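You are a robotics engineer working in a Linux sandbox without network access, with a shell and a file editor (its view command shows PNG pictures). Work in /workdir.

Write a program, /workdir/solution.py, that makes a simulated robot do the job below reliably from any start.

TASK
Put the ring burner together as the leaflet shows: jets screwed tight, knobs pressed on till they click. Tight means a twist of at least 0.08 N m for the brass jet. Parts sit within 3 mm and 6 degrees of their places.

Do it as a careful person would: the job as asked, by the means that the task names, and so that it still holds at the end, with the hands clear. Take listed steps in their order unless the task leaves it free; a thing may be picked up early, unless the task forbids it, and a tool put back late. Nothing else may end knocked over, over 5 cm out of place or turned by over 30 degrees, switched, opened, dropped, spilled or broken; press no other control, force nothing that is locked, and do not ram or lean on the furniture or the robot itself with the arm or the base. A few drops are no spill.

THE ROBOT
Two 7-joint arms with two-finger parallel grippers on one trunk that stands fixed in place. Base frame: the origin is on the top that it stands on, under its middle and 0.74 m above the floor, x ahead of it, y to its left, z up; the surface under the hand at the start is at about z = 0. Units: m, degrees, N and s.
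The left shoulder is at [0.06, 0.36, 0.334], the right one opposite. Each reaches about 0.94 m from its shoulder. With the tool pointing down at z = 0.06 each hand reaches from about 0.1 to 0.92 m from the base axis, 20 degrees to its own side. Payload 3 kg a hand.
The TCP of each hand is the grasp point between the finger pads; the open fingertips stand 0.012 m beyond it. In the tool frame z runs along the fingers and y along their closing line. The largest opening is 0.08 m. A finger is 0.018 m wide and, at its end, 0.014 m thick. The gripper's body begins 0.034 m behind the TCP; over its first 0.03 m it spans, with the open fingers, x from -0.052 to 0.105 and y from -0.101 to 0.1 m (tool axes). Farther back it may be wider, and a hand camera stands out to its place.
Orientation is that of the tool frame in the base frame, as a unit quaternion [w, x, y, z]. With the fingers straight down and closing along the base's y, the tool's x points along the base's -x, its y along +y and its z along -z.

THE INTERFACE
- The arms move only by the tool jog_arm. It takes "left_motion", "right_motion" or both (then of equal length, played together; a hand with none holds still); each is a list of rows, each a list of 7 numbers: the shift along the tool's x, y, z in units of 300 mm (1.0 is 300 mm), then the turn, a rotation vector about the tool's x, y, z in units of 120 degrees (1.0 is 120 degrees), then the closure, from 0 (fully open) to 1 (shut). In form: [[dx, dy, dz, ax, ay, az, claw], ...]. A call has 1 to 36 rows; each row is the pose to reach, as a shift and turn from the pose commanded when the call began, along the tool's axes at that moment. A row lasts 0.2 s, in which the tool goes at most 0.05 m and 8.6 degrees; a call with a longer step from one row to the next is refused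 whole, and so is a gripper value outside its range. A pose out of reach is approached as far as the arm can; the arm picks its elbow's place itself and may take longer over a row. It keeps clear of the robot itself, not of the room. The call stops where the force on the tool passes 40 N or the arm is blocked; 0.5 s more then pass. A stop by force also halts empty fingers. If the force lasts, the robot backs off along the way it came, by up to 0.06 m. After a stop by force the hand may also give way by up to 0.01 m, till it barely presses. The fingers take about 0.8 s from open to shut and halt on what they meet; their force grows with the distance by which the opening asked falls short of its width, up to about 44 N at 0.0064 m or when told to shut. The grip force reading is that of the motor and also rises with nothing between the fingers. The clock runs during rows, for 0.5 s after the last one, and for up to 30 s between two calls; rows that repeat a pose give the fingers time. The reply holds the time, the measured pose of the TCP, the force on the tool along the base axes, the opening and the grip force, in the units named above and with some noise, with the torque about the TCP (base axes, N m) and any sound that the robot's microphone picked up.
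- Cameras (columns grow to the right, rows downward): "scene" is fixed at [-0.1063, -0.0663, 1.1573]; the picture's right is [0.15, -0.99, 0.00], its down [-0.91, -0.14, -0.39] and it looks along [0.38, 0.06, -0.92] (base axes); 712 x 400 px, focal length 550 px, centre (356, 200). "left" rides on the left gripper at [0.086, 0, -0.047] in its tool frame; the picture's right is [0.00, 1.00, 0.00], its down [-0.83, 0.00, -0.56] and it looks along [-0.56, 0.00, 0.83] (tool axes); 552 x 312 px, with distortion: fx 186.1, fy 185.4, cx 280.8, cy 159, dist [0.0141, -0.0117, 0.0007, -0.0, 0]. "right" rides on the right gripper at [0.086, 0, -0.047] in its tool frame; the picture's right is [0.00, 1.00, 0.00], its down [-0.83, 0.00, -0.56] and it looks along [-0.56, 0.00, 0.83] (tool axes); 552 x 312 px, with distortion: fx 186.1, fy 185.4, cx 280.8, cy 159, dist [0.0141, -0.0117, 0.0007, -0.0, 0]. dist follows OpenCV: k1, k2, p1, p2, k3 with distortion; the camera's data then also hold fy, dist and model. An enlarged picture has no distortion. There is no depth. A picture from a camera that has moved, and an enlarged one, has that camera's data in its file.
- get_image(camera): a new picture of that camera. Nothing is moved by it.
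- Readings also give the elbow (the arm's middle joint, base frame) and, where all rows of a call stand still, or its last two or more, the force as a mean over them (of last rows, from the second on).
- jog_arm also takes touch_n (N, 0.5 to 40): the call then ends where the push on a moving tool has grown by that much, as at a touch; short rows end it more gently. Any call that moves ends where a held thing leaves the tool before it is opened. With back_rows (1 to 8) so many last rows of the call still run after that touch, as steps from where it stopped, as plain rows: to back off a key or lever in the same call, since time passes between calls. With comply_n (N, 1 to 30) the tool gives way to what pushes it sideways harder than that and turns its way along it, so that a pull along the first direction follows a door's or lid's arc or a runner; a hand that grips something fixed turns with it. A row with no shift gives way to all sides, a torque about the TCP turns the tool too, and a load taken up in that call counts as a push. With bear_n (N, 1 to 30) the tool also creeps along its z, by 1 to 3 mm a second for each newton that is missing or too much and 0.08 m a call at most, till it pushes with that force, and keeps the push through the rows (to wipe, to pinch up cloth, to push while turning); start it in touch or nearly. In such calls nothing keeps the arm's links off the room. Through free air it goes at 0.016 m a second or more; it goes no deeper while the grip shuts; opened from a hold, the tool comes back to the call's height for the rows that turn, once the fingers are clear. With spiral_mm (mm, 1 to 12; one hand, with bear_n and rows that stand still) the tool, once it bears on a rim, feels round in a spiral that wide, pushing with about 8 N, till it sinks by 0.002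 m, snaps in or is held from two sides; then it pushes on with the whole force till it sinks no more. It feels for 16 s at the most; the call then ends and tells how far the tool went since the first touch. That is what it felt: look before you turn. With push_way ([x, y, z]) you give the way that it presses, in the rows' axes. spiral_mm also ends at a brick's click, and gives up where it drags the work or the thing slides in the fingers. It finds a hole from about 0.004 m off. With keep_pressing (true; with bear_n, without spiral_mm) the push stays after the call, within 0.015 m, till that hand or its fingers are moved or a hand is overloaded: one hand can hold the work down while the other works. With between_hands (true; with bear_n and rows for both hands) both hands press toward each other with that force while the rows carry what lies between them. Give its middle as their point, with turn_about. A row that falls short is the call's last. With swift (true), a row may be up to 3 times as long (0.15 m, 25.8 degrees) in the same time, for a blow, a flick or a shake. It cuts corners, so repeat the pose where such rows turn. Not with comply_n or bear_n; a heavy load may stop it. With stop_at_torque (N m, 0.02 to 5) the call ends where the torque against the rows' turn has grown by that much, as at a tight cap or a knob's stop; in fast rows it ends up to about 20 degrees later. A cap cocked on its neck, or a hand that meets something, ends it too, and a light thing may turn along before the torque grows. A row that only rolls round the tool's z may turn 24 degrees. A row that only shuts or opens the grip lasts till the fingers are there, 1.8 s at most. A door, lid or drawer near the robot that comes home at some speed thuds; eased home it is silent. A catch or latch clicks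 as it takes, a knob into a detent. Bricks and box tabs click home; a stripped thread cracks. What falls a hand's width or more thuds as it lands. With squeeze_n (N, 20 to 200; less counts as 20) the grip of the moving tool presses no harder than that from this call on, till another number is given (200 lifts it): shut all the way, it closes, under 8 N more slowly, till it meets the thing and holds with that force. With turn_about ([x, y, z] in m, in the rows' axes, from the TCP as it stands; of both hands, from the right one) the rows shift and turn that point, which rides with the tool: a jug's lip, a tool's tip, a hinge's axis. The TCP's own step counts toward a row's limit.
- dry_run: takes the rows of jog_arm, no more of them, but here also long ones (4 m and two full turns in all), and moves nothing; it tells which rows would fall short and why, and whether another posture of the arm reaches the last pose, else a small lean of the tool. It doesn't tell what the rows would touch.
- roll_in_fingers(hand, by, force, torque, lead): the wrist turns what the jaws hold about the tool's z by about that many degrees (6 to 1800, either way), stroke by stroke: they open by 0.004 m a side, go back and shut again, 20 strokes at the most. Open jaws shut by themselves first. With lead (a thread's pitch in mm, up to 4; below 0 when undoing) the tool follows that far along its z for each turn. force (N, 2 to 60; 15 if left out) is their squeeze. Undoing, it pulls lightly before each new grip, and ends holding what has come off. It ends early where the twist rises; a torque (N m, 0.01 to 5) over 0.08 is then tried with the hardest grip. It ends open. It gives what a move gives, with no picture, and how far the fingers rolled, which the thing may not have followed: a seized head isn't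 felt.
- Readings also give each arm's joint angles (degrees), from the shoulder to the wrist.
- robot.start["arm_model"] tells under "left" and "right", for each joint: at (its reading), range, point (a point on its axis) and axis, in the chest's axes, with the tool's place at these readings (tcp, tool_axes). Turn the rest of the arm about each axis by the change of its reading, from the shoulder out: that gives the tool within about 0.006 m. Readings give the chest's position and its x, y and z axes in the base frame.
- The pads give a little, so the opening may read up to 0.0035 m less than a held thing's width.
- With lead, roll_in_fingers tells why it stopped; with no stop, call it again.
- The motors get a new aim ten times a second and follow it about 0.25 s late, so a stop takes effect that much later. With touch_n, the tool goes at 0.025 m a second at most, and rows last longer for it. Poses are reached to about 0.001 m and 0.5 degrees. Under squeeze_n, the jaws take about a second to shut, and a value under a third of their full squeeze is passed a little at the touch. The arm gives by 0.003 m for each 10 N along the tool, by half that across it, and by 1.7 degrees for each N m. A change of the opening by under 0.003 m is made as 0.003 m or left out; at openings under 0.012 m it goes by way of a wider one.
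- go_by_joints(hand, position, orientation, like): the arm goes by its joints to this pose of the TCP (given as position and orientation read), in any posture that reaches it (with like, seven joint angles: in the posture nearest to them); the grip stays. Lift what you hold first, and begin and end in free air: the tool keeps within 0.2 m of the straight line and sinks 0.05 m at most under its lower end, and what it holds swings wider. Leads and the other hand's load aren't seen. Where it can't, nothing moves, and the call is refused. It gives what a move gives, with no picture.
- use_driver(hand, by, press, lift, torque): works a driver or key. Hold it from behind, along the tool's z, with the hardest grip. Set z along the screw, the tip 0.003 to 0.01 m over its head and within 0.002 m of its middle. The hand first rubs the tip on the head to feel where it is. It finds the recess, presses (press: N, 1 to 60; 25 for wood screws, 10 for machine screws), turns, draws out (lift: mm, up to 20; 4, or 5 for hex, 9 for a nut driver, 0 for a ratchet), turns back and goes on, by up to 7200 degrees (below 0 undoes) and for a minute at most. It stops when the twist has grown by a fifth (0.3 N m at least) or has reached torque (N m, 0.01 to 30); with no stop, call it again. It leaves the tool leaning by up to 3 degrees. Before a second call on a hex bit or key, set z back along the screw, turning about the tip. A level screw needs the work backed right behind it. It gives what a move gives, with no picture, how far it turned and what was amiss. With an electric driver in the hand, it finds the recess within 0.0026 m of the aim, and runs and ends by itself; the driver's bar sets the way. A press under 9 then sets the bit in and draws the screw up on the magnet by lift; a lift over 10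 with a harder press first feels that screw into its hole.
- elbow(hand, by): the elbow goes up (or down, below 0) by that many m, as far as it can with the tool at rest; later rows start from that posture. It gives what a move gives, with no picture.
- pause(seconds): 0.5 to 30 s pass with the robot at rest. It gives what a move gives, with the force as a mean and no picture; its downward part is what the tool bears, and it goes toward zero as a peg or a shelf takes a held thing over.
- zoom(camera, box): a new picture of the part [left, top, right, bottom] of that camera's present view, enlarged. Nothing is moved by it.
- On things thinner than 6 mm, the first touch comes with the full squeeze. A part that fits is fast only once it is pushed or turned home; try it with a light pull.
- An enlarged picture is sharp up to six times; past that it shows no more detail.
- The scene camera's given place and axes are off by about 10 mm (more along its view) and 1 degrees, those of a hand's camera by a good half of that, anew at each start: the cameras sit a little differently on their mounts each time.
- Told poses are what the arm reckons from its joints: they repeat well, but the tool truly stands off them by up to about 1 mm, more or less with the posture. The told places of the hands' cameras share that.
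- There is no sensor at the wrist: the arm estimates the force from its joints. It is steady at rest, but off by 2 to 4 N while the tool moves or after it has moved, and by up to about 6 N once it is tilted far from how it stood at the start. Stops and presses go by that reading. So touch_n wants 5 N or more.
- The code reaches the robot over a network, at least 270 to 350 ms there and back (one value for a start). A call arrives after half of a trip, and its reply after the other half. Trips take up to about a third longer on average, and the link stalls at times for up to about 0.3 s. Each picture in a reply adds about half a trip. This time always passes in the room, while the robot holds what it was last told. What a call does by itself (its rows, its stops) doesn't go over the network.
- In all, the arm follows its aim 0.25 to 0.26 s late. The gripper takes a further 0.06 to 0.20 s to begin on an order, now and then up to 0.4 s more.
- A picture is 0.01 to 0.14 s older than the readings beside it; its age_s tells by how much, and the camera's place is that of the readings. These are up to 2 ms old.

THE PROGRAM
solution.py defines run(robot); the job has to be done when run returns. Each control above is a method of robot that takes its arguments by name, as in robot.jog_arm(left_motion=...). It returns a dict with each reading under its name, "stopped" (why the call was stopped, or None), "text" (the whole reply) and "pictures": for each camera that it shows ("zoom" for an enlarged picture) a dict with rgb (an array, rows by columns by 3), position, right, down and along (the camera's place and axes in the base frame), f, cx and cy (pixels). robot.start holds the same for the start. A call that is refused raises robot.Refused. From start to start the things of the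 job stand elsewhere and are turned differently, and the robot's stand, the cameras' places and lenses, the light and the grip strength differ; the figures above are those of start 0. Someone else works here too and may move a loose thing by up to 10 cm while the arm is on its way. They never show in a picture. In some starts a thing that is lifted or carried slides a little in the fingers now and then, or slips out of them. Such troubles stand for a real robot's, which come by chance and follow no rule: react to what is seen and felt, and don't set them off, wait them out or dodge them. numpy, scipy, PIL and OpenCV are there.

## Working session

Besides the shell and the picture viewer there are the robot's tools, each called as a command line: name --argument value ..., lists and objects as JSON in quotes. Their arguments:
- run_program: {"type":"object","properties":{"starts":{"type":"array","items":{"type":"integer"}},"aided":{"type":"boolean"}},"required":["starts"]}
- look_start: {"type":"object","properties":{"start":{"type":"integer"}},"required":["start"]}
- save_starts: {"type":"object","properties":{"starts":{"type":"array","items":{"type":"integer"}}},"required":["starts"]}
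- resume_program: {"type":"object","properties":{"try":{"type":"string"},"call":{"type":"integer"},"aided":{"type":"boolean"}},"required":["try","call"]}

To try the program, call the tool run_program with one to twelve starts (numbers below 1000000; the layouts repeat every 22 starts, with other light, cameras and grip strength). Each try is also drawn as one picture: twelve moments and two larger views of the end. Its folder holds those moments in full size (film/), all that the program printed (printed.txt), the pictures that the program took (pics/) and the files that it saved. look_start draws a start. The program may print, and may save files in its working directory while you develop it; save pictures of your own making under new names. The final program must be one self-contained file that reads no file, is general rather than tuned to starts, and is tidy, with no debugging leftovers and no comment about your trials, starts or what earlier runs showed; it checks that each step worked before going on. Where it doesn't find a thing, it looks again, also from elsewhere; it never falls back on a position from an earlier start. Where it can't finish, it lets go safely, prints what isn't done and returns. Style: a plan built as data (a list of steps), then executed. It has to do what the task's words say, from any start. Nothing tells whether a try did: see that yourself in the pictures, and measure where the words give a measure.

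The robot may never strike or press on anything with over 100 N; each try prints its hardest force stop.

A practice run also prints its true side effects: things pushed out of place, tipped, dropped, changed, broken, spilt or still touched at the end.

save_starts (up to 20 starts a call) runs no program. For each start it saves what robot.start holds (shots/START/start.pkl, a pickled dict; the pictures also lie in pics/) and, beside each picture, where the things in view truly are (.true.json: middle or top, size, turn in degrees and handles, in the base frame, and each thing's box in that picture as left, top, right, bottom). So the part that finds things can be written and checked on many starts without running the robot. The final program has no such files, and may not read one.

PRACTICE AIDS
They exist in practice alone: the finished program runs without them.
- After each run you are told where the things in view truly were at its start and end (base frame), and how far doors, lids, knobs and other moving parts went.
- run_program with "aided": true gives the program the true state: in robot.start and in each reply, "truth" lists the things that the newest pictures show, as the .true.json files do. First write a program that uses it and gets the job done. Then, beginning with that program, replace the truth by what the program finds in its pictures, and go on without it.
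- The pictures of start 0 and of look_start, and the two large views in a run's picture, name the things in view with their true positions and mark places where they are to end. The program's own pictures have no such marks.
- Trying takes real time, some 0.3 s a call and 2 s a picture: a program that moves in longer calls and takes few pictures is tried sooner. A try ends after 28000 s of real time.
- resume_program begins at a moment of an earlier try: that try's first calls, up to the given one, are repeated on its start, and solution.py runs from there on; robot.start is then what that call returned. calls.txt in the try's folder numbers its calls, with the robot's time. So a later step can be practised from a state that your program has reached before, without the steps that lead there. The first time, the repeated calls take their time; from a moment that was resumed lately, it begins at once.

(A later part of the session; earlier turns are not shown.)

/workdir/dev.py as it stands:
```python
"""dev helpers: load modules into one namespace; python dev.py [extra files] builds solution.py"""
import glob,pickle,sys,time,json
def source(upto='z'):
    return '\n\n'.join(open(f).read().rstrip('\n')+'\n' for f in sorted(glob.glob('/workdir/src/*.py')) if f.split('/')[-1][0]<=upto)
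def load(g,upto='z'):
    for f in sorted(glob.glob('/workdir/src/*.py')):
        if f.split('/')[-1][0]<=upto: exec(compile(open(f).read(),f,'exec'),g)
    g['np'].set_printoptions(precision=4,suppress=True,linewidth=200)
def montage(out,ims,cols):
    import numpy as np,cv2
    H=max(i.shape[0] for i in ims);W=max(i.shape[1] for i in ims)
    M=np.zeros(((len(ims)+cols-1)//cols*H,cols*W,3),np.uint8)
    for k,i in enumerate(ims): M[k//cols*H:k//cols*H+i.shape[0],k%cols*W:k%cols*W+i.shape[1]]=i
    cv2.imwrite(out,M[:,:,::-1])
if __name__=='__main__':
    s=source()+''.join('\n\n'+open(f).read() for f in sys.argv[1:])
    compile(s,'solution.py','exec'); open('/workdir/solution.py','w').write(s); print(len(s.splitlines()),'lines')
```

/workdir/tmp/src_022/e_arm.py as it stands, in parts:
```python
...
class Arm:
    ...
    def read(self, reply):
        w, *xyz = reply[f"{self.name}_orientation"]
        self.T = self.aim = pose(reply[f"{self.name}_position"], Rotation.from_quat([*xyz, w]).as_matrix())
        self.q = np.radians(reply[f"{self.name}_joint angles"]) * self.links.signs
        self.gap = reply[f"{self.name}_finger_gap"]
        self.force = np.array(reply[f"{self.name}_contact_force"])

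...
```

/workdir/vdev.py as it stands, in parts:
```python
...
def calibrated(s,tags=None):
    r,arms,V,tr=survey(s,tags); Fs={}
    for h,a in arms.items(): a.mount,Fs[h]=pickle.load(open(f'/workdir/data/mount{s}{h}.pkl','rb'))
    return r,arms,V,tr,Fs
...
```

```bash
cd /workdir && sed -n 1,330p src/i_job.py
```

```text
# ---------------------------------------------------------------- doing the job

ATTEMPTS, SEARCHES = 12, 3
# A part within so many mm of a seat goes first, since a fitted one would be in the hand's way.
CROWDING = 100
# Camera points for each arm, round by round, from which the whole table is looked over.
SURVEYS = [([(0.31, y, 0.38) for y in (0.48, 0.24, 0.0)], [(0.31, y, 0.38) for y in (-0.64, -0.42, -0.2)]),
           ([(0.42, y, 0.36) for y in (0.56, 0.34, 0.12)], [(0.42, y, 0.36) for y in (-0.54, -0.32, -0.1)]),
           ([(0.24, y, 0.36) for y in (0.6, 0.1, -0.14)], [(0.24, y, 0.36) for y in (-0.6, -0.1, 0.14)])]
# Camera points in the frame's axes (mm) from which each camera is calibrated, and what they must take in.
CALIBRATION_EYES = [(-170, 0, 190), (-60, -130, 190), (-60, 130, 190), (60, 0, 210), (-60, 0, 230)]
CALIBRATION_SIGHTS = [(0, -85, 30), (0, 85, 30), (-155, -45, 40), (-155, 45, 40), (15, 0, 30)]


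class Job:
    def __init__(self, robot, plan):
        self.room, self.plan = Room(robot), {step.name: step for step in plan}
        self.done = {}
        self.surveys = itertools.cycle(SURVEYS)
        self.latest = None

    def seat(self, step):
        return self.room.frame @ step.seat

    def planner(self, kind, *left_out):
        """A planner for the next step that needs a part of that kind."""
        step = next(step for step in self.plan.values() if step.kind is kind and step.name not in self.done)
        return Planner(self.room, kind, self.seat(step), self.room.bodies(*left_out))

    # ------------------------------------------------------------ looking

    def sweep(self, arm, eyes):
        views = []
        for eye in eyes:
            try:
                self.room.station(arm, np.array(eye), [(x, eye[1] + y, 0) for x in (0.09, 0.6) for y in (-0.2, 0.2)])
            except Setback as setback:
                print(f"A view is left out: {setback}.")
                continue
            views += [arm.look([(x + a, eye[1] + y + b, BOARD_TOP) for a in (-0.14, 0.14) for b in (-0.12, 0.12)], 0)
                      for x in (0.21, 0.47) for y in (-0.1, 0.1)]
        return views

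    def calibrate_cameras(self):
        frames, sights = [], apply(self.room.frame, np.array(CALIBRATION_SIGHTS) * MM)
        for arm in self.room.arms[::-1]:
            views = []
            for eye in CALIBRATION_EYES:
                self.room.station(arm, apply(self.room.frame, np.array(eye) * MM), sights)
                views.append(arm.look(sights, 0))
            frames.append(calibrate(arm, views, self.room.frame))
        self.room.board = self.room.frame = blend(*frames, [0.5])[0]

    def explain_known(self, views, *sought):
        """Takes all that is known out of the views, but for the sought things."""
        room = self.room
        for view in views:
            spared = np.any([view.covered(thing.kind.shape, thing.T) for thing in sought], axis=0)
            view.explain(LEAFLET, room.board @ ABOVE_ITS_FOOT, list(view.colours), spared)
            for shape, T in view.hand:
                view.explain(shape, T, list(view.colours))
            vivid = view.vivid()
            for shape, T in room.fixtures[1:]:
                view.explain(shape, T, ["grey", "black"], spared | vivid)
            view.explain(BOARD, room.board, (), vivid)
            view.explain(FRAME, room.frame, ["black"])
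            view.explain(FITTINGS, room.frame, ["brass"])
        for thing in room.things:
            if thing.T is not None and thing not in sought:
                explain(views, thing.kind, thing.T)

    def follow_frame(self, views):
        """Finds a frame that has been shifted, with all that is fitted to it; tells whether it had been."""
        room, views = self.room, showing(views, FRAME, self.room.frame)[:6]
        starts = [shifted(room.frame @ mm(R=turn(Z, yaw)), (*step, 0))
                  for yaw in range(-20, 21, 4) for step in 50 * MM * square(2) if np.hypot(*step) < 0.12]
        slid = sorted((slide(FRAME, T, views, 27 * MM) for T in starts if views), key=lambda pair: -pair[1])
        options = [(max(1.25 * agreement(FRAME, room.frame, views)[0], 0.15), room.frame)]
        for T in [room.frame] + [T for T, _ in slid[:4]]:
            T = fit(FRAME, T, views, certainty((5, 5, 0.01), (0.01, 0.01, 3)), reaches=(6, 4, 2.5, 1.5, 0.9, 0.5))[0]
            options.append((agreement(FRAME, T, views)[0], T))
        T = max(options, key=lambda option: option[0])[1]
        if close(T, room.frame, 2.5, 0.8):
            return False
        for thing in self.done.values():
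            thing.T = T @ inverse(room.frame) @ thing.T
        room.frame = T
        return True

    def take_stock(self):
        """Looks over the table until the frame and all parts that aren't fitted yet are found."""
        room, views = self.room, []
        missing = Counter(step.kind for step in self.plan.values() if step.name not in self.done)
        for survey in itertools.islice(self.surveys, len(SURVEYS)):
            fresh = [view for arm, eyes in zip(room.arms, survey) for view in self.sweep(arm, eyes)]
            if room.frame is None:
                room.board = room.frame = find_frame(fresh)
                if room.frame is None:
                    continue
                self.calibrate_cameras()
            elif not views:
                self.follow_frame(fresh)
            if not views:
                room.things = list(self.done.values())
            self.explain_known(fresh)
            views += fresh
            for kind in filter(missing.get, KINDS.values()):
                for T in search(kind, missing[kind], views, apply(room.board, TABLE)[:, :2], room.bodies()):
                    room.things.append(Thing(kind, T))
                    missing[kind] -= 1
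                    if self.racked(room.things[-1]) and not self.done:
                        room.holders.append(holder_under(T))
            if not any(missing.values()):
                return

    @staticmethod
    def racked(thing):
        """Whether the part stands in a holder or a socket."""
        return thing.kind.shape is SUPPORT and thing.T[2, 2] > 0.95

    def find(self, arm, thing, border, reach):
        """Looks for a loose part within so many cells of where it was; tells whether it is there."""
        view = arm.look(apply(thing.T, thing.kind.shape.creases[0]), border * MM)
        shape, bodies = thing.kind.shape, self.room.bodies(thing)
        if self.racked(thing):
            T = fit(shape, thing.T, [view], certainty((1, 1, 0.5), (0.4, 0.4, 1)), bodies)[0]
            if agreement(shape, T, [view], bodies, thing.kind.colour)[0] > 0.3:
                thing.T, holder = T, holder_under(T)
                self.room.holders = [holder if close(old, holder, 15, 180) else old for old in self.room.holders]
                return True
        self.explain_known([view], thing)
        places = apply(thing.T, shape.middle)[:2] + CELL * square(reach)
        for thing.T in search(thing.kind, 1, [view], places, bodies, thing.T):
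            return True
        return False

    def spot(self, arm, thing):
        """Finds a loose part afresh: from where the hand is, else from higher up."""
        if self.find(arm, thing, 12, 1) or self.find(arm, thing, 90, 5):
            return
        ground = thing.T[:3, 3] * (1, 1, 0)
        for aside in (-0.05, 0, 0.3), (0.05, 0.06, 0.28), (0.14, -0.05, 0.28):
            with suppress(Setback):
                self.room.station(arm, ground + aside, ground + np.c_[0.13 * square(1), np.zeros(9)])
                if self.find(arm, thing, 120, 6):
                    return
        thing.T = None
        raise Setback(f"the {thing.kind.name} is not where it was")

    def measure_held(self, arm):
        """Finds how the held part sits in the fingers; it counts as unmoved unless the picture says otherwise."""
        shape, expected, axes = arm.held.kind.shape, arm.T @ arm.held_at, arm.T[:3, :3]
        views = [arm.look(apply(expected, shape.creases[0]), 15 * MM)]
        T = fit(shape, expected, views, certainty((0.6, 0.6, 0.5), 1, axes), reaches=(2, 1.2, 0.7, 0.4))[0]
        options = [(max(1.15 * agreement(shape, T, views)[0], 0.15), T)]
        for slid, swung in itertools.product((0, 6), (0, -15, 15)):
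            start = shifted(turned(expected, turn(axes[:, 1], swung), arm.T[:3, 3]), -slid * MM * Z)
            T = fit(shape, start, views, certainty((3, 0.6, 3), (2, 6, 1), axes), reaches=(5, 3, 2, 1.2, 0.7, 0.4))[0]
            options.append((agreement(shape, T, views)[0], T))
        arm.held_at = inverse(arm.T) @ max(options, key=lambda option: option[0])[1]

    def make_sure_of_frame(self, arm):
        """Looks at the whole frame from higher up, and comes back unless it has been shifted."""
        here = arm.aim
        self.room.rise(arm)
        if self.follow_frame([arm.look(apply(self.room.frame, FRAME.creases[0][::20]), 60 * MM)]):
            raise Setback("the frame has been shifted")
        arm.glide(here, 15 * MM)

    def measure_seat(self, arm, step):
        """Finds the step's seat from close by."""
        room, seat = self.room, self.seat(step)
        views = [arm.look(apply(seat, step.kind.shape.creases[0]), border * MM) for border in (15, 90)]
        load = [(arm.held.kind.shape, arm.T @ arm.held_at)] if arm.held else []
        for play in 1, 0.1:
            frame = fit(FRAME, room.frame, views, certainty((1, 1, play), 0.15 * play), room.bodies(FRAME) + load)[0]
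            if abs((frame @ step.seat)[2, 3] - seat[2, 3]) < 2 * MM:
                break
        if agreement(FRAME, frame, views[1:], room.bodies(FRAME) + load)[0] < 0.3:
            self.make_sure_of_frame(arm)
        shifts = []
        for name in filter(self.done.get, step.mates):
            mate, due = self.done[name], frame @ self.plan[name].seat
            T = fit(mate.kind.shape, pose(due[:3, 3], mate.T[:3, :3]), views, certainty((1, 1, 0.3), 0.2),
                    room.bodies(mate) + load)[0]
            shifts.append(T[:3, 3] - due[:3, 3])
        return shifted(pose((frame @ step.seat)[:3, 3], seat[:3, :3]), np.mean(shifts, axis=0) / 2 if shifts else 0)

    # ------------------------------------------------------------ handling

    def loose(self, kind=None):
        return [thing for thing in self.room.things
                if kind in (None, thing.kind) and not thing.fitted and thing.T is not None]

    def taking(self, things):
        """The best move that takes one of the things on its way to a seat, and that thing."""
        for way in Planner.direct, Planner.indirect:
            options = [(way(self.planner(thing.kind, thing), thing.T), thing) for thing in things]
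            if any(move for move, _ in options):
                return min(options, key=lambda option: option[0].cost if option[0] else np.inf)
        return None, None

    def in_the_way(self, things):
        """A loose part that can be taken, and without which one of the things could."""
        for thing in things:
            others = sorted(self.loose(), key=lambda other: clearance(apply(thing.T, thing.kind.shape.skin()),
                                                                      [(other.kind.shape, other.T)]))
            for other in [other for other in others if other not in things][:3]:
                planner = self.planner(thing.kind, thing, other)
                if (planner.direct(thing.T) or planner.indirect(thing.T)) and self.taking([other])[0]:
                    return other
        return None

    def choose(self, step):
        """The part to take next for the step, and the move that takes it."""
        if any(thing.T is None for thing in self.room.things) or not self.loose(step.kind):
            self.take_stock()
        things = self.loose(step.kind)
        if not things:
            raise Loss(f"no {step.kind.name} was found")
        things = [thing for thing in things if self.off_seat(step, thing.T)[0] < 25] or things
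        crowding = [thing for thing in things if self.off_seat(step, thing.T)[0] < CROWDING]
        move, thing = self.taking(crowding)
        if move is None:
            move, thing = self.taking([thing for thing in things if thing not in crowding])
        if move is None and (other := self.in_the_way(things)):
            move, thing = self.taking([other])
        if move is None:
            things[0].T = None
            self.room.shunned.clear()
            raise Cramp(f"the fingers can't get at a {step.kind.name}")
        return move, thing

    def off_seat(self, step, T):
        """How many mm a part at T is beside its seat and over it."""
        way = (T[:3, 3] - self.seat(step)[:3, 3]) / MM
        return np.hypot(*way[:2]), way[2]

    def approach(self, move):
        self.latest = move
        if not close(move.arm.T, move.hover, 15, 12):
            self.room.travel(move.arm, move.q, None if move.arm.held else move.gap)

    def followed(self, move, thing, before):
        """The move taken along with a part that is seen close to where it was thought to be, or None."""
        middle = apply(before, thing.kind.shape.middle)
        R = swing(before[:3, 2], thing.T[:3, 2]) if thing.kind.turns == ALL_ROUND else thing.T[:3, :3] @ before[:3, :3].T
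        final = shifted(turned(move.final, R, middle), apply(thing.T, thing.kind.shape.middle) - middle)
        margins = eased(PICK_SEEN, self.room.daring)
        clear = np.isfinite(hand_costs(final[None], move.gap, self.room.bodies(thing), margins=margins)[0])
        return nudged(move, final) if clear and self.room.allows(final) else None

    def pick(self, step):
        """Closes a hand on the handiest part for the step, and gives its arm."""
        move, thing = self.choose(step)
        for _ in range(6):
            before = thing.T
            self.approach(move)
            self.spot(move.arm, thing)
            if followed := self.followed(move, thing, before):
                self.approach(followed)
                self.grasp(followed, thing)
                return move.arm
            move = self.taking([thing])[0]
            if move is None:
                raise Cramp(f"the fingers can't get at that {thing.kind.name}")
        raise Setback(f"the {thing.kind.name} is not seen the same way twice")

    def grasp(self, move, thing):
        arm = move.arm
        if abs(arm.gap - move.gap) > 2 * MM:
            arm.set_gap(move.gap)
        arm.glide(move.hover)
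        if not arm.can_reach(move.final):
            raise Shortfall(f"the {arm.name} arm can't reach the {thing.kind.name}")
        arrived = arm.creep(move.final) or arm.creep(move.final)
        if arrived:
            arm.set_gap(0)
        excess = np.clip(move.gap - move.width - 7 * MM, 2.5 * MM, 8 * MM)
        if not arrived or not move.width - 5 * MM < arm.gap < move.width + excess:
            arm.set_gap(move.gap)
            arm.glide(move.hover, 10 * MM)
            raise Setback(f"the fingers did not get round the {thing.kind.name}")
        miss = apply(inverse(move.final), arm.T[:3, 3]) * (1, 0, 1)
        arm.held, arm.held_at, arm.held_width = thing, shifted(move.held_at, -miss), move.width
        thing.T = None

    def lift(self, arm):
        arm.glide(shifted(arm.aim, 35 * MM * Z), 10 * MM)
        self.room.rise(arm)

    def let_go(self, arm, gap):
        """Opens the fingers and draws the hand back."""
        thing, arm.held = arm.held, None
        thing.T = arm.T @ arm.held_at
        arm.set_gap(gap)
        clear = shifted(arm.T, -22 * MM * arm.T[:3, 2])
        arm.jog(between(arm.aim, clear, 6 * MM))
        with suppress(Shortfall):
            arm.glide(shifted(clear, max(40, thing.kind.entry - thing.kind.stop + 10) * MM * Z), 15 * MM)

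    def set_down(self, arm, anyhow=True):
        """Puts the held part on a free spot, upright if it can, and looks how it has come to rest."""
        thing, skin = arm.held, arm.held.kind.shape.skin()
        self.measure_held(arm)
        move, aim = self.planner(thing.kind).parking(arm, anyhow)
        if move is None:
            raise Setback(f"there is no place to set the {thing.kind.name} down")
        self.approach(move)
        floor = apply(move.final @ move.held_at, skin)[:, 2].min()
        self.measure_held(arm)
        final = shifted(move.final, (floor - apply(move.final @ arm.held_at, skin)[:, 2].min()) * Z)
        if arm.creep(shifted(final, 3 * MM * Z)):
            arm.creep(shifted(final, -0.3 * MM * Z), MM)
        self.let_go(arm, move.gap)
        thing.T = come_to_rest(thing.kind, thing.T, aim)
        self.spot(arm, thing)

    def seating(self, arm):
        return self.planner(arm.held.kind).seating(arm, arm.q, arm.held_at, arm.held_width, SEAT_HELD)

    def bring(self, arm, step):
        """Carries the held part to just over its seat; gives the move that seats it, or None where none does."""
        move = self.seating(arm)
        for _ in range(4):
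            if move is None:
                return None
            self.approach(move)
            self.measure_held(arm)
            move = nudged(move, move.final @ move.held_at @ inverse(arm.held_at))
```

```bash
cd /workdir && sed -n 331,510p src/i_job.py; cat tmp/t49.py; cat tmp/t16.py; cat plan.sh
```

```text
            if move and np.isfinite(seating_costs(step.kind, move.final[None], move.gap, self.room.bodies(), SEAT_SEEN)[0]):
                correction = self.measure_seat(arm, step)[:3, 3] - self.seat(step)[:3, 3]
                move = move._replace(final=shifted(move.final, correction))
                arm.glide(shifted(move.hover, correction))
                if not arm.can_reach(move.final):
                    raise Shortfall(f"the {arm.name} arm can't reach the seat of the {step.name}")
                above = shifted(move.final, (step.kind.entry + 3) * MM * Z)
                arm.glide(above, 8 * MM)
                arm.trim(above)
                return move
            move = self.seating(arm)
        raise Setback(f"the {step.kind.name} does not keep still in the fingers")

    # ------------------------------------------------------------ fastening

    @staticmethod
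    def short_of(arm, move):
        return (arm.T[2, 3] - move.final[2, 3]) / MM

    def lower(self, arm, step, move, depth):
        """Lowers the held part until it rests at most so many mm over its seat, feeling for the way in if need be."""
        for options in {}, {}, {"spiral_mm": 3}, {"spiral_mm": 5}:
            arm.bear(10, 1 if options else 1.2 + max(self.short_of(arm, move), 0) / 12, **options)
            if self.short_of(arm, move) <= depth:
                return
        raise Setback(f"the {step.name} stays {self.short_of(arm, move):.0f} mm over its seat")

    def set_in(self, arm, step, move):
        self.lower(arm, step, move, step.kind.stop + 2)
        self.let_go(arm, move.gap)

    def slip_over(self, arm, step, move):
        end = shifted(move.final, step.kind.stop * MM * Z)
        arm.creep(shifted(move.final, (step.kind.entry - 12) * MM * Z), 2 * MM)
        if self.short_of(arm, move) > step.kind.entry - 10 or not arm.creep(end):
            self.lower(arm, step, move, step.kind.stop + 8)
        self.let_go(arm, move.gap)

    def screw(self, arm, step, move):
        self.lower(arm, step, move, 6.8)
        thing, tight = arm.held, False
        thing.T, arm.held = self.room.frame @ step.seat, None
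        for _ in range(3):
            if not tight:
                reply = arm.call("roll_in_fingers", hand=arm.name, by=1800, force=15, torque=0.12, lead=1.0)
                tight = "rose to the torque" in reply["text"]
        arm.held = thing
        self.let_go(arm, max(arm.gap, move.gap))
        if not tight:
            raise Setback(f"the {step.name} did not come tight")

    def press(self, arm, step, move):
        """Presses harder and harder until the part clicks, yielding to what pushes the hand sideways."""
        thing, yielded = arm.held, np.zeros(3)
        self.lower(arm, step, move, 7.5)
        for force in 20, 30, 30:
            if not thing.clicked:
                aside = SIDEWAYS_GIVE * arm.force * (1, 1, 0)
                arm.bear(force, 2, aside)
                yielded += aside
        if not thing.clicked:
            arm.jog(between(arm.aim, shifted(arm.aim, -5 * MM * Z), 0.5 * MM))
        arm.bear(6, 2, -yielded)
        self.let_go(arm, move.gap)
        if not thing.clicked:
            raise Setback(f"the {step.name} did not click")

    def sits(self, step, thing, seat, views):
        """Whether the views show the part on its seat; it counts as seated unless it clearly looks otherwise."""
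        shape, bodies = step.kind.shape, self.room.bodies(thing)
        seated = pose(seat[:3, 3], swing(thing.T[:3, 2], seat[:3, 2]) @ thing.T[:3, :3])
        T = fit(shape, seated, views, certainty((0.5, 0.5, 0.2), (0.5, 0.5, 2)), bodies)[0]
        options = [(1.3 * agreement(shape, T, views, bodies)[0], T)]
        for height in np.arange(0, step.kind.entry + 4, 5):
            T = fit(shape, shifted(seated, height * MM * Z), views, certainty((0.7, 0.7, 3), 3), bodies)[0]
            options.append((agreement(shape, T, views, bodies)[0], T))
        share, thing.T = max(options, key=lambda option: option[0])
        miss = (thing.T[:3, 3] - seat[:3, 3]) / MM
        return share > 0.28 and np.hypot(*miss[:2]) < 4.5 and miss[2] < 2.8 and angle(thing.T[:3, 2], Z) < 5

    def check(self, arm, step, thing):
        """Looks whether the part sits on its seat, in doubt also from elsewhere."""
        seat, views = self.measure_seat(arm, step), []
        points = apply(seat, step.kind.shape.creases[0])
        for aside in None, (-0.13, 0, 0.17), (0, -0.13 * np.sign(seat[1, 3]), 0.17):
            if aside:
                self.room.station(arm, seat[:3, 3] + aside, points[::20])
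            views.append(arm.look(points, 15 * MM))
            if self.sits(step, thing, seat, views[-2:]):
                thing.fitted, self.done[step.name] = True, thing
                return
        raise Setback(f"the {step.name} does not sit right")

    # ------------------------------------------------------------ one step

    def holding(self):
        return next((arm for arm in self.room.arms if arm.held), None)

    def begun(self, arm, step):
        """The move that goes on with a part which was taken where it already sits in its mates, or None."""
        T = arm.T @ arm.held_at
        beside, over = self.off_seat(step, T)
        if arm.held.kind is step.kind and beside < 5 and over < step.kind.entry and angle(T[:3, 2], Z) < 5:
            return self.latest._replace(final=shifted(arm.T, -over * MM * Z))
        return None

    def fit_part(self, step):
        for _ in range(6):
            arm, move = self.holding(), None
            if arm is None:
                arm = self.pick(step)
                if not (move := self.begun(arm, step)):
                    self.lift(arm)
            thing = arm.held
            if thing.kind is step.kind and (move := move or self.bring(arm, step)):
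                step.fasten(self, arm, step, move)
                return self.check(arm, step, thing)
            self.set_down(arm)
        raise Setback(f"the {step.kind.name} can't be got into a grip that seats it")

    def shun(self, setback):
        """Makes the latest move less welcome, and tight grips more so where no other is left."""
        if isinstance(setback, Cramp):
            self.room.daring = min(self.room.daring + 1.5, 3)
        if self.latest:
            self.room.shunned.append((self.latest, FELL_SHORT if isinstance(setback, Shortfall) else WENT_WRONG))
        self.latest = None

    def lay_off(self, arm):
        """Lowers whatever is between the fingers until it touches, and lets it go."""
        arm.held = None
        arm.creep(shifted(arm.T, -arm.T[2, 3] * Z), 10 * MM)
        arm.set_gap(arm.gap + 12 * MM)
        arm.creep(shifted(arm.T, 80 * MM * Z))

    def free_fingers(self):
        """Lays off a part that has slipped and that the fingers have caught again in some unknown way."""
        for arm in self.room.arms:
            if arm.closure == 1 and not arm.held:
                arm.set_gap(0)
                if arm.gap > 3 * MM:
                    self.lay_off(arm)

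    def carry_out(self, step):
        self.room.shunned, self.room.daring, losses = [], 0, 0
        for attempt in range(ATTEMPTS):
            try:
                self.free_fingers()
                if self.holding() and attempt % 3 == 2:
                    self.room.rise(self.holding())
                    self.set_down(self.holding(), anyhow=False)
                self.fit_part(step)
                return print(f"The {step.name} is in place.")
            except Setback as setback:
                print(f"The {step.name} needs another go: {setback}.")
                self.shun(setback)
                if (losses := losses + isinstance(setback, Loss)) == SEARCHES:
                    break
        raise Setback(f"the {step.name} could not be fitted")

    def withdraw(self):
        """Puts down whatever is still held and takes the hands up."""
        for put_down in self.set_down, self.set_down, self.set_down, self.lay_off:
            try:
                self.free_fingers()
                for arm in self.room.arms:
                    if arm.held:
                        self.room.rise(arm)
                        put_down(arm)
                    self.room.rise(arm)
                return
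            except Setback as setback:
                print(f"Withdrawing needs another go: {setback}.")
                self.shun(setback)
__name__='x'; exec(open('/workdir/tmp/t16.py').read())
exec(open("/workdir/tmp/barmodel.py").read()); kind=KINDS['knob']
r=[x for x in records('020',58) if x['n']==844 and x['tag']=='spot'][0]; job,arm,v=replay(r); room=job.room
for a in room.arms: a.q=Room.parked(a); a.T=a.aim=a.links.tool(a.q)
th=[t for t in room.things if t.kind is kind and np.allclose(t.T,r['pose'])][0]
th.T=pickle.load(open('data/found14.pkl','rb'))['knob']; th.T=min(th.T,key=lambda T:abs(T[1,3]+0.286)); print(th.T[:3,3],angle(th.T[:3,2],Z))
if sys.argv[1]=='first': room.things=[t for t in room.things if t.kind is not kind or t is th]
P=job.planner(kind,th); real=[b for b in P.bodies if b[0] is not BARRED]; bar=[b for b in P.bodies if b[0] is BARRED]
g=Grip(33.5,(7,10,13,16),range(-50,51,5),approaches=range(0,360,10),asides=((-6,0),(-3,0),(0,0),(3,0),(6,0)))
poses,lined,costs=grip_poses(g); C=th.T@poses; ok=(C[:,2,2]<-0.3)&(np.abs(C[:,2,1])<0.45); C=C[ok]; H=np.linalg.inv(C)@th.T
x,_,z=np.moveaxis(apply(H,np.outer(kind.spine,Z)*MM),-1,0)/MM; depth=np.minimum(9-abs(x),12-z).max(1); C=C[depth>3.5]; depth=depth[depth>3.5]
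for sweep in 0,10,-10,20.5,-20.5:
    F=C@mm(y=sweep); gap=(33.5+2*(2.5+abs(sweep)))*MM; pal=PALM.skin(10*MM); res=[]
    b=np.concatenate([truebar(f) for f in np.array_split(F,30)]); keep=b>0; F=F[keep]; b=b[keep]; d=depth[keep]
    p=np.concatenate([clearance(apply(f,pal),real) for f in np.array_split(F,30)]); p=np.minimum(p,apply(F,pal)[...,2].min(1)); keep=p>0.002; F,b,p,d=F[keep],b[keep],p[keep],d[keep]
    if not len(F): print(sweep,'none'); continue
    fp=apply(F,finger_points(gap)); f=np.minimum(clearance(fp,real+[(kind.shape,th.T)]),fp[...,2].min(1)); keep=f>0.0007; F,b,p,d,f=F[keep],b[keep],p[keep],d[keep],f[keep]
    for a in room.arms[:1]:
        if not len(F): continue
        q,st=room.postures(a,F); sc=np.where(np.isfinite(st),np.minimum(b,p),-1)
        for i in np.argsort(-sc)[:3]:
            if sc[i]>-1: print(sweep,a.name[0],f'bar {b[i]*1000:.1f} palm {p[i]*1000:.1f} fing {f[i]*1000:.1f} depth {d[i]:.1f} strain {st[i]:.1f} old {clearance(apply(F[i],pal),bar)*1000:.1f}',(truebar(F[i][None],True)[:,0]*1000).round(),(F[i,:3,3]*1000).round(),'z',F[i,:3,2].round(2),'x',F[i,:3,0].round(2),np.degrees(q[i]).round())
exec(open('/workdir/vdev.py').read())
import os; exec(os.environ.get('SET',''))
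def world(s):
    r,arms,V,tr,Fs=calibrated(s,['none']); job=Job(r,build_plan()); room=job.room; room.arms=list(arms.values()); room.board=room.frame=blend(*Fs.values(),[.5])[0]
    for a in room.arms: a.q=Room.parked(a); a.T=a.aim=a.links.tool(a.q)
    for name,Ts in pickle.load(open(f'data/found{s}.pkl','rb')).items():
        for T in Ts:
            room.things.append(Thing(KINDS[name],T))
            if name=='pan support': room.holders.append(resting(HOLDER, swing(T[:3, 2], Z) @ T[:3, :3], np.r_[T[:2, 3], BOARD_TOP]))
    return job,room
def go(room,m,held=None):
    """checks the route; returns number of stops"""
    arm=m.arm; o=room.other(arm); r=''
    if room.passage(o).route(room.passage(o).raised(o.q),Room.parked(o)) is None: r='NOPARK'
    o.q=Room.parked(o); o.T=o.links.tool(o.q); P=room.passage(arm); q0=P.raised(arm.q); st=P.route(q0,m.q); r=r or (('VIA' if P.route(q0,Room.parked(arm)) and P.route(Room.parked(arm),m.q) else 'NOROUTE') if st is None else len(st))
    arm.q=m.q; arm.T=arm.aim=arm.links.tool(m.q); return r
if __name__=='__main__':
  for s in map(int,sys.argv[1:]):
    job,room=world(s); t0=time.time(); out=[]
    for step in job.plan.values():
        t=time.time(); txt=''
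        if not job.loose(step.kind): continue
        if os.environ.get('ONLY') and os.environ['ONLY'] not in step.name:
            th=job.loose(step.kind)[0]; th.T=job.seat(step); th.fitted=True; job.done[step.name]=th; continue
        for k in range(5):
            things=job.loose(step.kind); Ts=[t.T for t in things]; m=None
            for room.daring in 0,1.5,3:
                try: m,th=job.choose(step); break
                except Cramp: things[0].T=Ts[0]; txt+=f' CRAMP at {things[0].T[:3,3].round(3)} t{angle(things[0].T[:3,2],Z):.0f}'
                except Loss: break
            if m is None: th=things[0]; break
            if th.kind is not step.kind: txt+=' CLEAR '+th.kind.name
            arm=m.arm; arm.gap=m.gap; r=go(room,m); arm.held,arm.held_at,arm.held_width=th,m.held_at,m.width; arm.gap=m.width; T0=th.T; th.T=None
            txt+=f' {arm.name[0]}{m.cost:.0f}'+(f'/t{angle(m.final[:3,2],-Z):.0f}' if m.final[2,2]>-.99 else '')+(f' R{r}' if r!=1 else '')+(' SWEEP' if m.gap-m.width>.019 else '')
            m2=job.seating(arm) if th.kind is step.kind else None
            if m2: r=go(room,m2); txt+=(f' R{r}' if r!=1 else ''); arm.held=None; break
            m2,aim=job.planner(th.kind).parking(arm,True); forced=0
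            if not m2: txt+=' NOPLACE'; arm.held=None; break
            r=go(room,m2); txt+=f' down{aim}{"!"*forced}'+(f' R{r}' if r!=1 else ''); th.T=come_to_rest(th.kind,m2.final@arm.held_at,aim); arm.held=None
        th.T=job.seat(step); th.fitted=True; job.done[step.name]=th
        out.append(f'{step.kind.name[-7:]}{txt}'+(f' {time.time()-t:.0f}s' if time.time()-t>25 else ''))
    print('==',s,f'{time.time()-t0:.0f}s','|'.join(out),flush=True)
#!/bin/bash
# plan.sh "starts a" "starts b"
export OMP_NUM_THREADS=1 OPENBLAS_NUM_THREADS=1
timeout ${T:-570} python tmp/t16.py $1 > tmp/o1 2>&1 &
timeout ${T:-570} python tmp/t16.py $2 > tmp/o2 2>&1; wait
cat tmp/o1 tmp/o2 | sed 's/ R[23]//g'
```

```bash
cd /workdir && export OMP_NUM_THREADS=1 OPENBLAS_NUM_THREADS=1 && cp tmp/barfit.pkl tmp/barfit_keep.pkl && python tmp/t48.py | head -12; python - <<'E'
import pickle
rows=pickle.load(open('/workdir/tmp/probe_rows.pkl','rb')); print(len(rows), rows[0].keys())
E
cat src/e_arm.py
```

```text
{'R0': np.float64(101.2), 'Rm': np.float64(100.6), 'Rt': np.float64(101.2), 'zt': np.float64(140.8), 'R1': np.float64(82.7), 'cx': np.float64(5.1), 'cy': np.float64(6.1), 'ex': np.float64(-0.0), 'exy': np.float64(0.2), 'hx0': np.float64(9.5), 'hy0': np.float64(89.6), 'hx1': np.float64(16.5), 'hy1': np.float64(84.7), 'hz0': np.float64(-46.5), 'hz1': np.float64(-95.2), 'hr': np.float64(7.7), 'bx': np.float64(-48.2), 'by': np.float64(15.6), 'bz0': np.float64(-44.7), 'bz1': np.float64(-86.0), 'cxa': np.float64(88.1), 'cza': np.float64(-45.6), 'cxb': np.float64(105.8), 'czb': np.float64(-69.6), 'cw': np.float64(9.6)}
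0 346 [-3.3 -1.2 -0.5  0.   0.5  1.5 10.7]
1 52 [-0.9 -0.6 -0.2  0.2  7.3 18.4 20.5]
2 112 [-10.   -3.1  -0.6   0.    0.6   4.   15.4]
38.7 0 [ 97.  71. 126.] [-0.74 -0.4  -0.54] [ 0.47  0.26 -0.84] [-47.  40. -28. 106. -59.  48. 130.]
36.1 0 [132.  21. 126.] [-0.69 -0.62 -0.38] [-0.28 -0.26  0.92] [-16.  75. -66. 103. -15.  22. -75.]
30.6 0 [107.  84. 107.] [-0.84 -0.04 -0.54] [ 0.54  0.03 -0.84] [-48.  50. -24.  89. -37.  71. 130.]
29.0 1 [110.  71.  39.] [-0.85 -0.08 -0.52] [ 0.52  0.05 -0.85] [-50.  60. -23.  82. -37.  68. 132.]
27.2 0 [116.  68. 128.] [-0.66  0.04 -0.75] [ 0.75 -0.05 -0.66] [-54.  47. -21.  86. -24.  69. 125.]
25.7 2 [80. 94. 91.] [-0.4  -0.76 -0.51] [-0.24 -0.45  0.86] [-34.  58. -33. 117.  63. -31. 185.]
23.8 0 [121.  58. 124.] [-0.59  0.09 -0.8 ] [ 0.79 -0.12 -0.6 ] [-62.  47. -13.  81. -24.  72. 128.]
21.7 2 [129. -16.  85.] [-0.73 -0.28 -0.63] [-0.58 -0.23  0.78] [-35.  74. -53.  76.  -0.  50. -82.]
581 dict_keys(['arm', 'T', 'q', 'oq', 'short', 'deg'])
# ---------------------------------------------------------------- one arm

FULL_GAP = 80 * MM
SIDEWAYS_GIVE = 0.15 * MM       # for each newton
PICTURE_SIZE, PICTURE_CENTRE, PICTURE_FOCUS = np.array([552, 312]), np.array([280.8, 159]), 186


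class Setback(Exception):
    """A step did not come out as planned."""


class Shortfall(Setback):
    """A move ended short of its goal."""


class Cramp(Setback):
    """No grip has room enough."""


class Loss(Setback):
    """A part is nowhere to be seen."""


class Refusal(Shortfall):
    """The robot refused a call and did not move."""


def hindrance(reply):
    """What kept a move from its end, or None."""
    if reply["stopped"]:
        return reply["stopped"].split(" (the")[0]
    return "out of reach" if "out of reach" in reply["text"] else None


class Arm:
    """T is the tool's measured pose, aim its commanded one, and held_at a held part's pose in the tool's frame."""

    def __init__(self, robot, name):
        self.robot, self.name = robot, name
        self.links = Linkage(robot.start["arm_model"][name], robot.start["chest position"])
        self.mount = np.eye(4)
        self.held = self.held_at = self.held_width = None
        self.read(robot.start)
        self.closure = float(np.clip(1 - self.gap / FULL_GAP, 0, 1))

    def read(self, reply):
        w, *xyz = reply[f"{self.name}_orientation"]
        self.T = self.aim = pose(reply[f"{self.name}_position"], Rotation.from_quat([*xyz, w]).as_matrix())
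        self.q = np.radians(reply[f"{self.name}_joint angles"]) * self.links.signs
        self.gap = reply[f"{self.name}_finger_gap"]
        self.force = np.array(reply[f"{self.name}_contact_force"])

    def call(self, control, goal=None, **arguments):
        """Runs a control that should end at the goal, and watches over the held part."""
        gap = self.gap
        try:
            reply = getattr(self.robot, control)(**arguments)
        except self.robot.Refused as refusal:
            raise Refusal(f"{control} was refused: {refusal}") from None
        self.read(reply)
        if goal is not None and not hindrance(reply) and close(self.T, goal, 1.6, 1.2):
            self.aim = goal
        if self.held and (heard := reply["text"].partition("heard:")[2].split("\n")[0]):
            self.held.clicked = "snap" in heard or "click" in heard or (self.held.clicked and "pop" not in heard)
        if self.held and ("left the tool" in (reply["stopped"] or "") or self.gap < gap - 6 * MM):
            lost, self.held = self.held, None
            raise Setback(f"the {lost.kind.name} slipped out of the fingers")
        return reply

    def require(self, goal, reply):
        if hindrance(reply) or not close(self.T, goal, 15, 8):
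            raise Shortfall(f"the {self.name} arm did not arrive ({hindrance(reply) or 'it ended elsewhere'})")

    def motion(self, path):
        steps = [np.eye(4) if T is self.aim else inverse(self.aim) @ T for T in path]
        return {f"{self.name}_motion": [
            [*map(float, step[:3, 3] / 0.3), *map(float, np.degrees(spin_vector(step[:3, :3])) / 120), self.closure]
            for step in steps]}

    def jog(self, path, **options):
        return self.call("jog_arm", None if "bear_n" in options else path[-1], **self.motion(path), **options)

    def can_reach(self, goal):
        return "fall short" not in self.robot.dry_run(**self.motion(between(self.aim, goal)))["text"]

    def glide(self, goal, step=30 * MM, step_degrees=5.0):
        """Moves along the straight way to the goal, easing in and out."""
        distance, degrees = apart(self.aim, goal)
        count = int(np.ceil(1.5 * max(distance / step, degrees / step_degrees, 0.1)))
        path = blend(self.aim, goal, (1 - np.cos(np.pi * np.arange(1, count + 1) / count)) / 2)
        for first in range(0, count, 36):
            self.require(path[first:first + 36][-1], self.jog(path[first:first + 36]))

    def creep(self, goal, step=5 * MM):
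        """Moves slowly to the goal and stops at a touch; tells whether it got there."""
        self.jog(between(self.aim, goal, step, 2)[:36], touch_n=10)
        return apart(self.T, goal)[0] < 3 * MM

    def trim(self, goal):
        """Makes up for the sag under a load."""
        for _ in range(2):
            if not close(self.T, goal, 0.9, 0.5):
                self.jog(blend(self.aim, goal @ inverse(self.T) @ self.aim, [0.8]))

    def bear(self, force, seconds, aside=0, **options):
        """Pushes down with that force for so long, with the aim shifted aside."""
        return self.jog([shifted(self.aim, aside)] * min(36, int(seconds / 0.2) + 1), bear_n=force,
                        push_way=(-Z @ self.aim[:3, :3]).tolist(), **options)

    def swing(self, q, halvings=3):
        """Moves straight in the joints' space into the posture q, in legs that keep the tool near a straight line."""
        poses = self.links.tool(np.linspace(self.q, q, 9))
        goal, way = poses[-1], poses[:, :3, 3]
        bulge = np.linalg.norm(way - np.linspace(way[0], way[-1], 9), axis=1).max()
        if bulge < 0.17 and way[:, 2].min() > way[[0, -1], 2].min() - 0.035 or not halvings:
            *xyz, w = map(float, Rotation.from_matrix(goal[:3, :3]).as_quat())
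            try:
                return self.require(goal, self.call(
                    "go_by_joints", goal, hand=self.name, position=goal[:3, 3].tolist(), orientation=[w, *xyz],
                    like=np.degrees(q * self.links.signs).tolist()))
            except Refusal:
                if not halvings:
                    return self.glide(goal)
        for stop in (self.q + q) / 2, q:
            self.swing(stop, halvings - 1)

    def set_gap(self, gap):
        self.closure = float(np.clip(1 - gap / FULL_GAP, 0, 1))
        self.jog([self.aim])

    def pixels(self, points, T=None):
        """Where the points lie in the hand camera's whole picture with the tool at T."""
        seen = apply(inverse((self.T if T is None else T) @ CAMERA @ self.mount), points)
        return PICTURE_CENTRE + PICTURE_FOCUS * seen[..., :2] / np.maximum(seen[..., 2:], 10 * MM)

    def look(self, points, border):
        """An enlarged picture that takes in the points and a border around them."""
        around = np.reshape(points, (-1, 1, 3)) + border * np.vstack([np.eye(3), -np.eye(3)])
        pixels = np.clip(self.pixels(around.reshape(-1, 3)), 0, PICTURE_SIZE)
        half = PICTURE_SIZE / 2 * max(1 / 6, *np.ptp(pixels, axis=0) / PICTURE_SIZE)
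        middle = np.clip((pixels.min(0) + pixels.max(0)) / 2, half, PICTURE_SIZE - half)
        box = [int(round(edge)) for edge in (*middle - half, *middle + half)]
        return View(self.robot.zoom(camera=self.name, box=box)["pictures"]["zoom"], self)
```

```bash
cd /workdir && export OMP_NUM_THREADS=1 OPENBLAS_NUM_THREADS=1 && cat > tmp/t52.py <<'E'
exec(open('/workdir/vdev.py').read())
for s in (0,1,5,8,11,14,21):
    r,arms,V,tr,Fs=calibrated(s,['none'])
    print(s,[a.links.shoulder.round(4) for a in arms.values()])
rows=pickle.load(open('tmp/probe_rows.pkl','rb'))
print(Counter(r['arm'] for r in rows))
for r in rows[:3]+rows[-3:]: print({k:(np.round(v,3) if k!='arm' else v) for k,v in r.items() if k!='T'})
L=[r for r in rows if r['arm']=='left']
P=np.array([r['T'][:3,3]-(0.06,-0.36,0) for r in L]); print(np.histogram(np.degrees(np.arctan2(P[:,1],P[:,0])),bins=range(-90,181,15)))
E
python tmp/t52.py; cat vdev.py | head -80
```

```text
0 [array([0.0602, 0.3601, 0.3342]), array([ 0.0602, -0.3599,  0.3342])]
1 [array([0.0599, 0.36  , 0.3339]), array([ 0.0599, -0.36  ,  0.3339])]
5 [array([0.0599, 0.3599, 0.3339]), array([ 0.0599, -0.3601,  0.3339])]
8 [array([0.0602, 0.3598, 0.334 ]), array([ 0.0602, -0.3602,  0.334 ])]
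11 [array([0.0601, 0.3602, 0.334 ]), array([ 0.0601, -0.3598,  0.334 ])]
14 [array([0.0601, 0.3601, 0.3339]), array([ 0.0601, -0.3599,  0.3339])]
21 [array([0.0599, 0.3599, 0.3339]), array([ 0.0599, -0.3601,  0.3339])]
Counter({'left': 510, 'right': 71})
{'arm': 'left', 'q': array([-0.297,  1.204, -1.126,  2.026,  1.325,  1.052,  1.967]), 'oq': array([ 0.229, -0.3  , -1.377,  2.232, -0.3  ,  0.984,  0.016]), 'short': np.float64(0.004), 'deg': np.float64(0.0)}
{'arm': 'left', 'q': array([-0.279,  1.14 , -1.293,  1.983,  1.009,  1.283,  2.083]), 'oq': array([ 0.229, -0.3  , -1.377,  2.232, -0.3  ,  0.984,  0.016]), 'short': np.float64(0.004), 'deg': np.float64(0.0)}
{'arm': 'left', 'q': array([-0.255,  1.159, -1.212,  2.039,  1.2  ,  1.135,  2.014]), 'oq': array([ 0.229, -0.3  , -1.377,  2.232, -0.3  ,  0.984,  0.016]), 'short': np.float64(0.004), 'deg': np.float64(0.0)}
{'arm': 'right', 'q': array([ 0.376,  0.014,  0.033,  2.952,  0.02 ,  1.137, -3.137]), 'oq': array([-0.225, -0.302,  1.372,  2.234,  0.304,  0.983, -0.016]), 'short': np.float64(0.003), 'deg': np.float64(0.0)}
{'arm': 'right', 'q': array([ 0.303,  0.146, -0.031,  2.986,  0.394,  0.823, -3.142]), 'oq': array([-0.225, -0.302,  1.372,  2.234,  0.304,  0.983, -0.016]), 'short': np.float64(0.004), 'deg': np.float64(0.0)}
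{'arm': 'right', 'q': array([ 0.617, -0.006,  0.279,  2.988, -0.219,  1.012, -3.189]), 'oq': array([-0.225, -0.302,  1.372,  2.234,  0.304,  0.983, -0.016]), 'short': np.float64(0.004), 'deg': np.float64(0.0)}
(array([  0,   0,   0,   0,   9,  43,  78,  58, 128, 130,  57,   7,   0,   0,   0,   0,   0,   0]), array([-90, -75, -60, -45, -30, -15,   0,  15,  30,  45,  60,  75,  90, 105, 120, 135, 150, 165, 180]))
import sys; sys.path.insert(0,'/workdir')
import dev,pickle,time,types; dev.load(globals())
class Rb:
    class Refused(Exception): pass
def mkview(p,arms):
    p=dict(p); p['rgb']=cv2.imdecode(p['rgb'],1) if p['rgb'].ndim<3 else p['rgb']; a=arms[p['hand']]; a.T,a.q,a.gap=p['T'],p['q'],p['gap']
    v=View(p,a); v.rgb=p['rgb']; v.tag=p['tag']; v.p=p; return v
def survey(s,tags=None):
    d=pickle.load(open(f'/workdir/data/survey{s}.pkl','rb')); r=Rb(); r.start=d['start']; arms={h:Arm(r,h) for h in('left','right')}
    return r,arms,[mkview(p,arms) for p in d['log'] if tags is None or p['tag'] in tags],d['truth']
def bright(im,sc=1):
    im=(255*np.clip(im/np.percentile(im,99.5),0,1)**0.75).astype(np.uint8)
    return cv2.resize(im,None,fx=sc,fy=sc,interpolation=cv2.INTER_CUBIC) if sc!=1 else im
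def overlay(v,items,sc=2,bodies=()):
    im=bright(v.rgb,sc).copy()
    for sh,T,*c in items:
        p,t=sh.edges(apply(inverse(T),v.eye)); P=apply(T,p); P=P[v.sees(P,bodies)]; u=(v.project(P)+0.5)*sc-0.5
        for a in np.round(u).astype(int): im[a[1]:a[1]+1+(sc>2),a[0]:a[0]+1+(sc>2)]=c[0] if c else (0,255,0)
    return im
def crop(v,sh,T,size=300,extra=(),bodies=()):
    m=apply(T,sh.middle); c=v.project(m); r=sh.radius*v.scale(m)*1.25
    sc=int(max(1,min(6,round(size/2/r)))); im=overlay(v,[(sh,T),*extra],sc,bodies); c=(np.clip(c,0,v.size)*sc).astype(int)+size; im=cv2.copyMakeBorder(im,size,size,size,size,cv2.BORDER_CONSTANT)
    return im[c[1]-size//2:c[1]+size//2,c[0]-size//2:c[0]+size//2].copy()
def fy(tr): return [t for t in tr if t['name']=='burner frame'][0]['centre'][1]
def vec(T): return np.r_[T[:3,3]*1000,np.degrees(spin_vector(T[:3,:3]))].round(2)
def tune(make,par,free,obs,reaches=(1.5,1.0,0.7,0.5,0.4),sig=1.0):
    """obs: list of dict(views,T,prior,expected,bodies). refines named dims (mm) of make(**par)"""
    par=dict(par)
    def alledges(sh,eye):
        f=[(apply(s.at,p),t@s.at[:3,:3].T) for s in sh.solids+sh.bores for p,t in [s.creases(0.2*MM)]]
        return joined(f)
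    for reach in reaches:
        sh=make(**par); alts=[]
        for k in free:
            q=dict(par); q[k]+=0.05; alts.append(make(**q))
        base=alledges(sh,None); tb=cKDTree(np.c_[base[0],base[1]*2e-3])
        fine=[alledges(a,None) for a in alts]; trees=[cKDTree(np.c_[p,t*2e-3]) for p,t in fine]
        n=len(free); A=np.eye(n)/sig**2; B=np.zeros(n); rs=[]
        for o in obs:
            T,_=fit(sh,o['T'],o['views'],o['prior'],o.get('bodies',()),o.get('expected'),reaches=(reach,)); o['T']=T
            H=np.zeros((6+n,6+n)); g=np.zeros(6+n); H[:6,:6]=o['prior']
            if o.get('expected') is not None: g[:6]=-o['prior']@offset(sh,T,o['expected'])
            for v in o['views']:
                P,Tn=v.outline(sh,T,o.get('bodies',()))
                if len(P)<13: continue
                i,e,w,sl=v.matches(sh,T,(P,Tn),reach*MM); J=np.zeros((len(i),6+n)); J[:,:3]=sl; J[:,3:6]=np.cross((P[i]-sh.middle)@T[:3,:3].T,sl)
                eye=apply(inverse(T),v.eye); F=np.c_[P,Tn*2e-3]; oncrease=tb.query(F)[0]<0.25*MM
                for k,a in enumerate(alts):
                    j=trees[k].query(F)[1]; D=fine[k][0][j]-P; tt=fine[k][1][j]
                    if not oncrease.all():
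                        c=[(apply(s.at,p),t@s.at[:3,:3].T) for s in a.solids for p,t in s.contours(apply(s.back,eye),sh.step)]
                        if c:
                            cp,ct=joined(c); j=cKDTree(cp).query(P[~oncrease])[1]; D[~oncrease]=cp[j]-P[~oncrease]; tt[~oncrease]=ct[j]
                    D-=tt*np.sum(D*tt,1)[:,None]; D[np.linalg.norm(D,axis=1)>0.12*MM]=0
                    J[:,6+k]=np.sum((D[i]@T[:3,:3].T)*sl,1)/0.05
                H+=J.T@(J*w[:,None]); g+=J.T@(w*e); rs.append((np.sum(w*e**2),w.sum()))
            K=H[6:,:6]@np.linalg.inv(H[:6,:6]); A+=H[6:,6:]-K@H[:6,6:]; B+=g[6:]-K@g[:6]
        x=np.linalg.solve(A,B)*1.3
        for k,d in zip(free,x): par[k]=round(float(par[k]+d),2)
        rs=np.sum(rs,0); print(reach,'rms',round(np.sqrt(rs[0]/rs[1]),3),'w',round(rs[1]),' '.join(f'{k}={par[k]}' for k in free),flush=True)
    return par

def calibrated(s,tags=None):
    r,arms,V,tr=survey(s,tags); Fs={}
    for h,a in arms.items(): a.mount,Fs[h]=pickle.load(open(f'/workdir/data/mount{s}{h}.pkl','rb'))
    return r,arms,V,tr,Fs
def closeups():
    r,arms,V,tr,Fs=calibrated(0,['none']); out={}
    for run in ('006','009'):
        for p in pickle.load(open(f'/workdir/runs/{run}_start0/log.pkl','rb')):
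            if p['f']<200: continue
            p=dict(p,T=np.eye(4),q=Room.parked(arms[p['hand']])); out.setdefault(p['tag'],[]).append(mkview(p,arms))
    return out,Fs

import json,glob
def records(run,s):
    R=pickle.load(open(f'/workdir/runs/{run}_start{s}/views.pkl','rb'))
    ref=[int(l.split()[0]) for l in open(f'/workdir/runs/{run}_start{s}/log.txt') if 'REFUSED' in l]
    for r in R: r['dir']=f'/workdir/runs/{run}_start{s}'; r['s']=s; r['m']=r['n']-sum(k<=r['n'] for k in ref)
    return R
```

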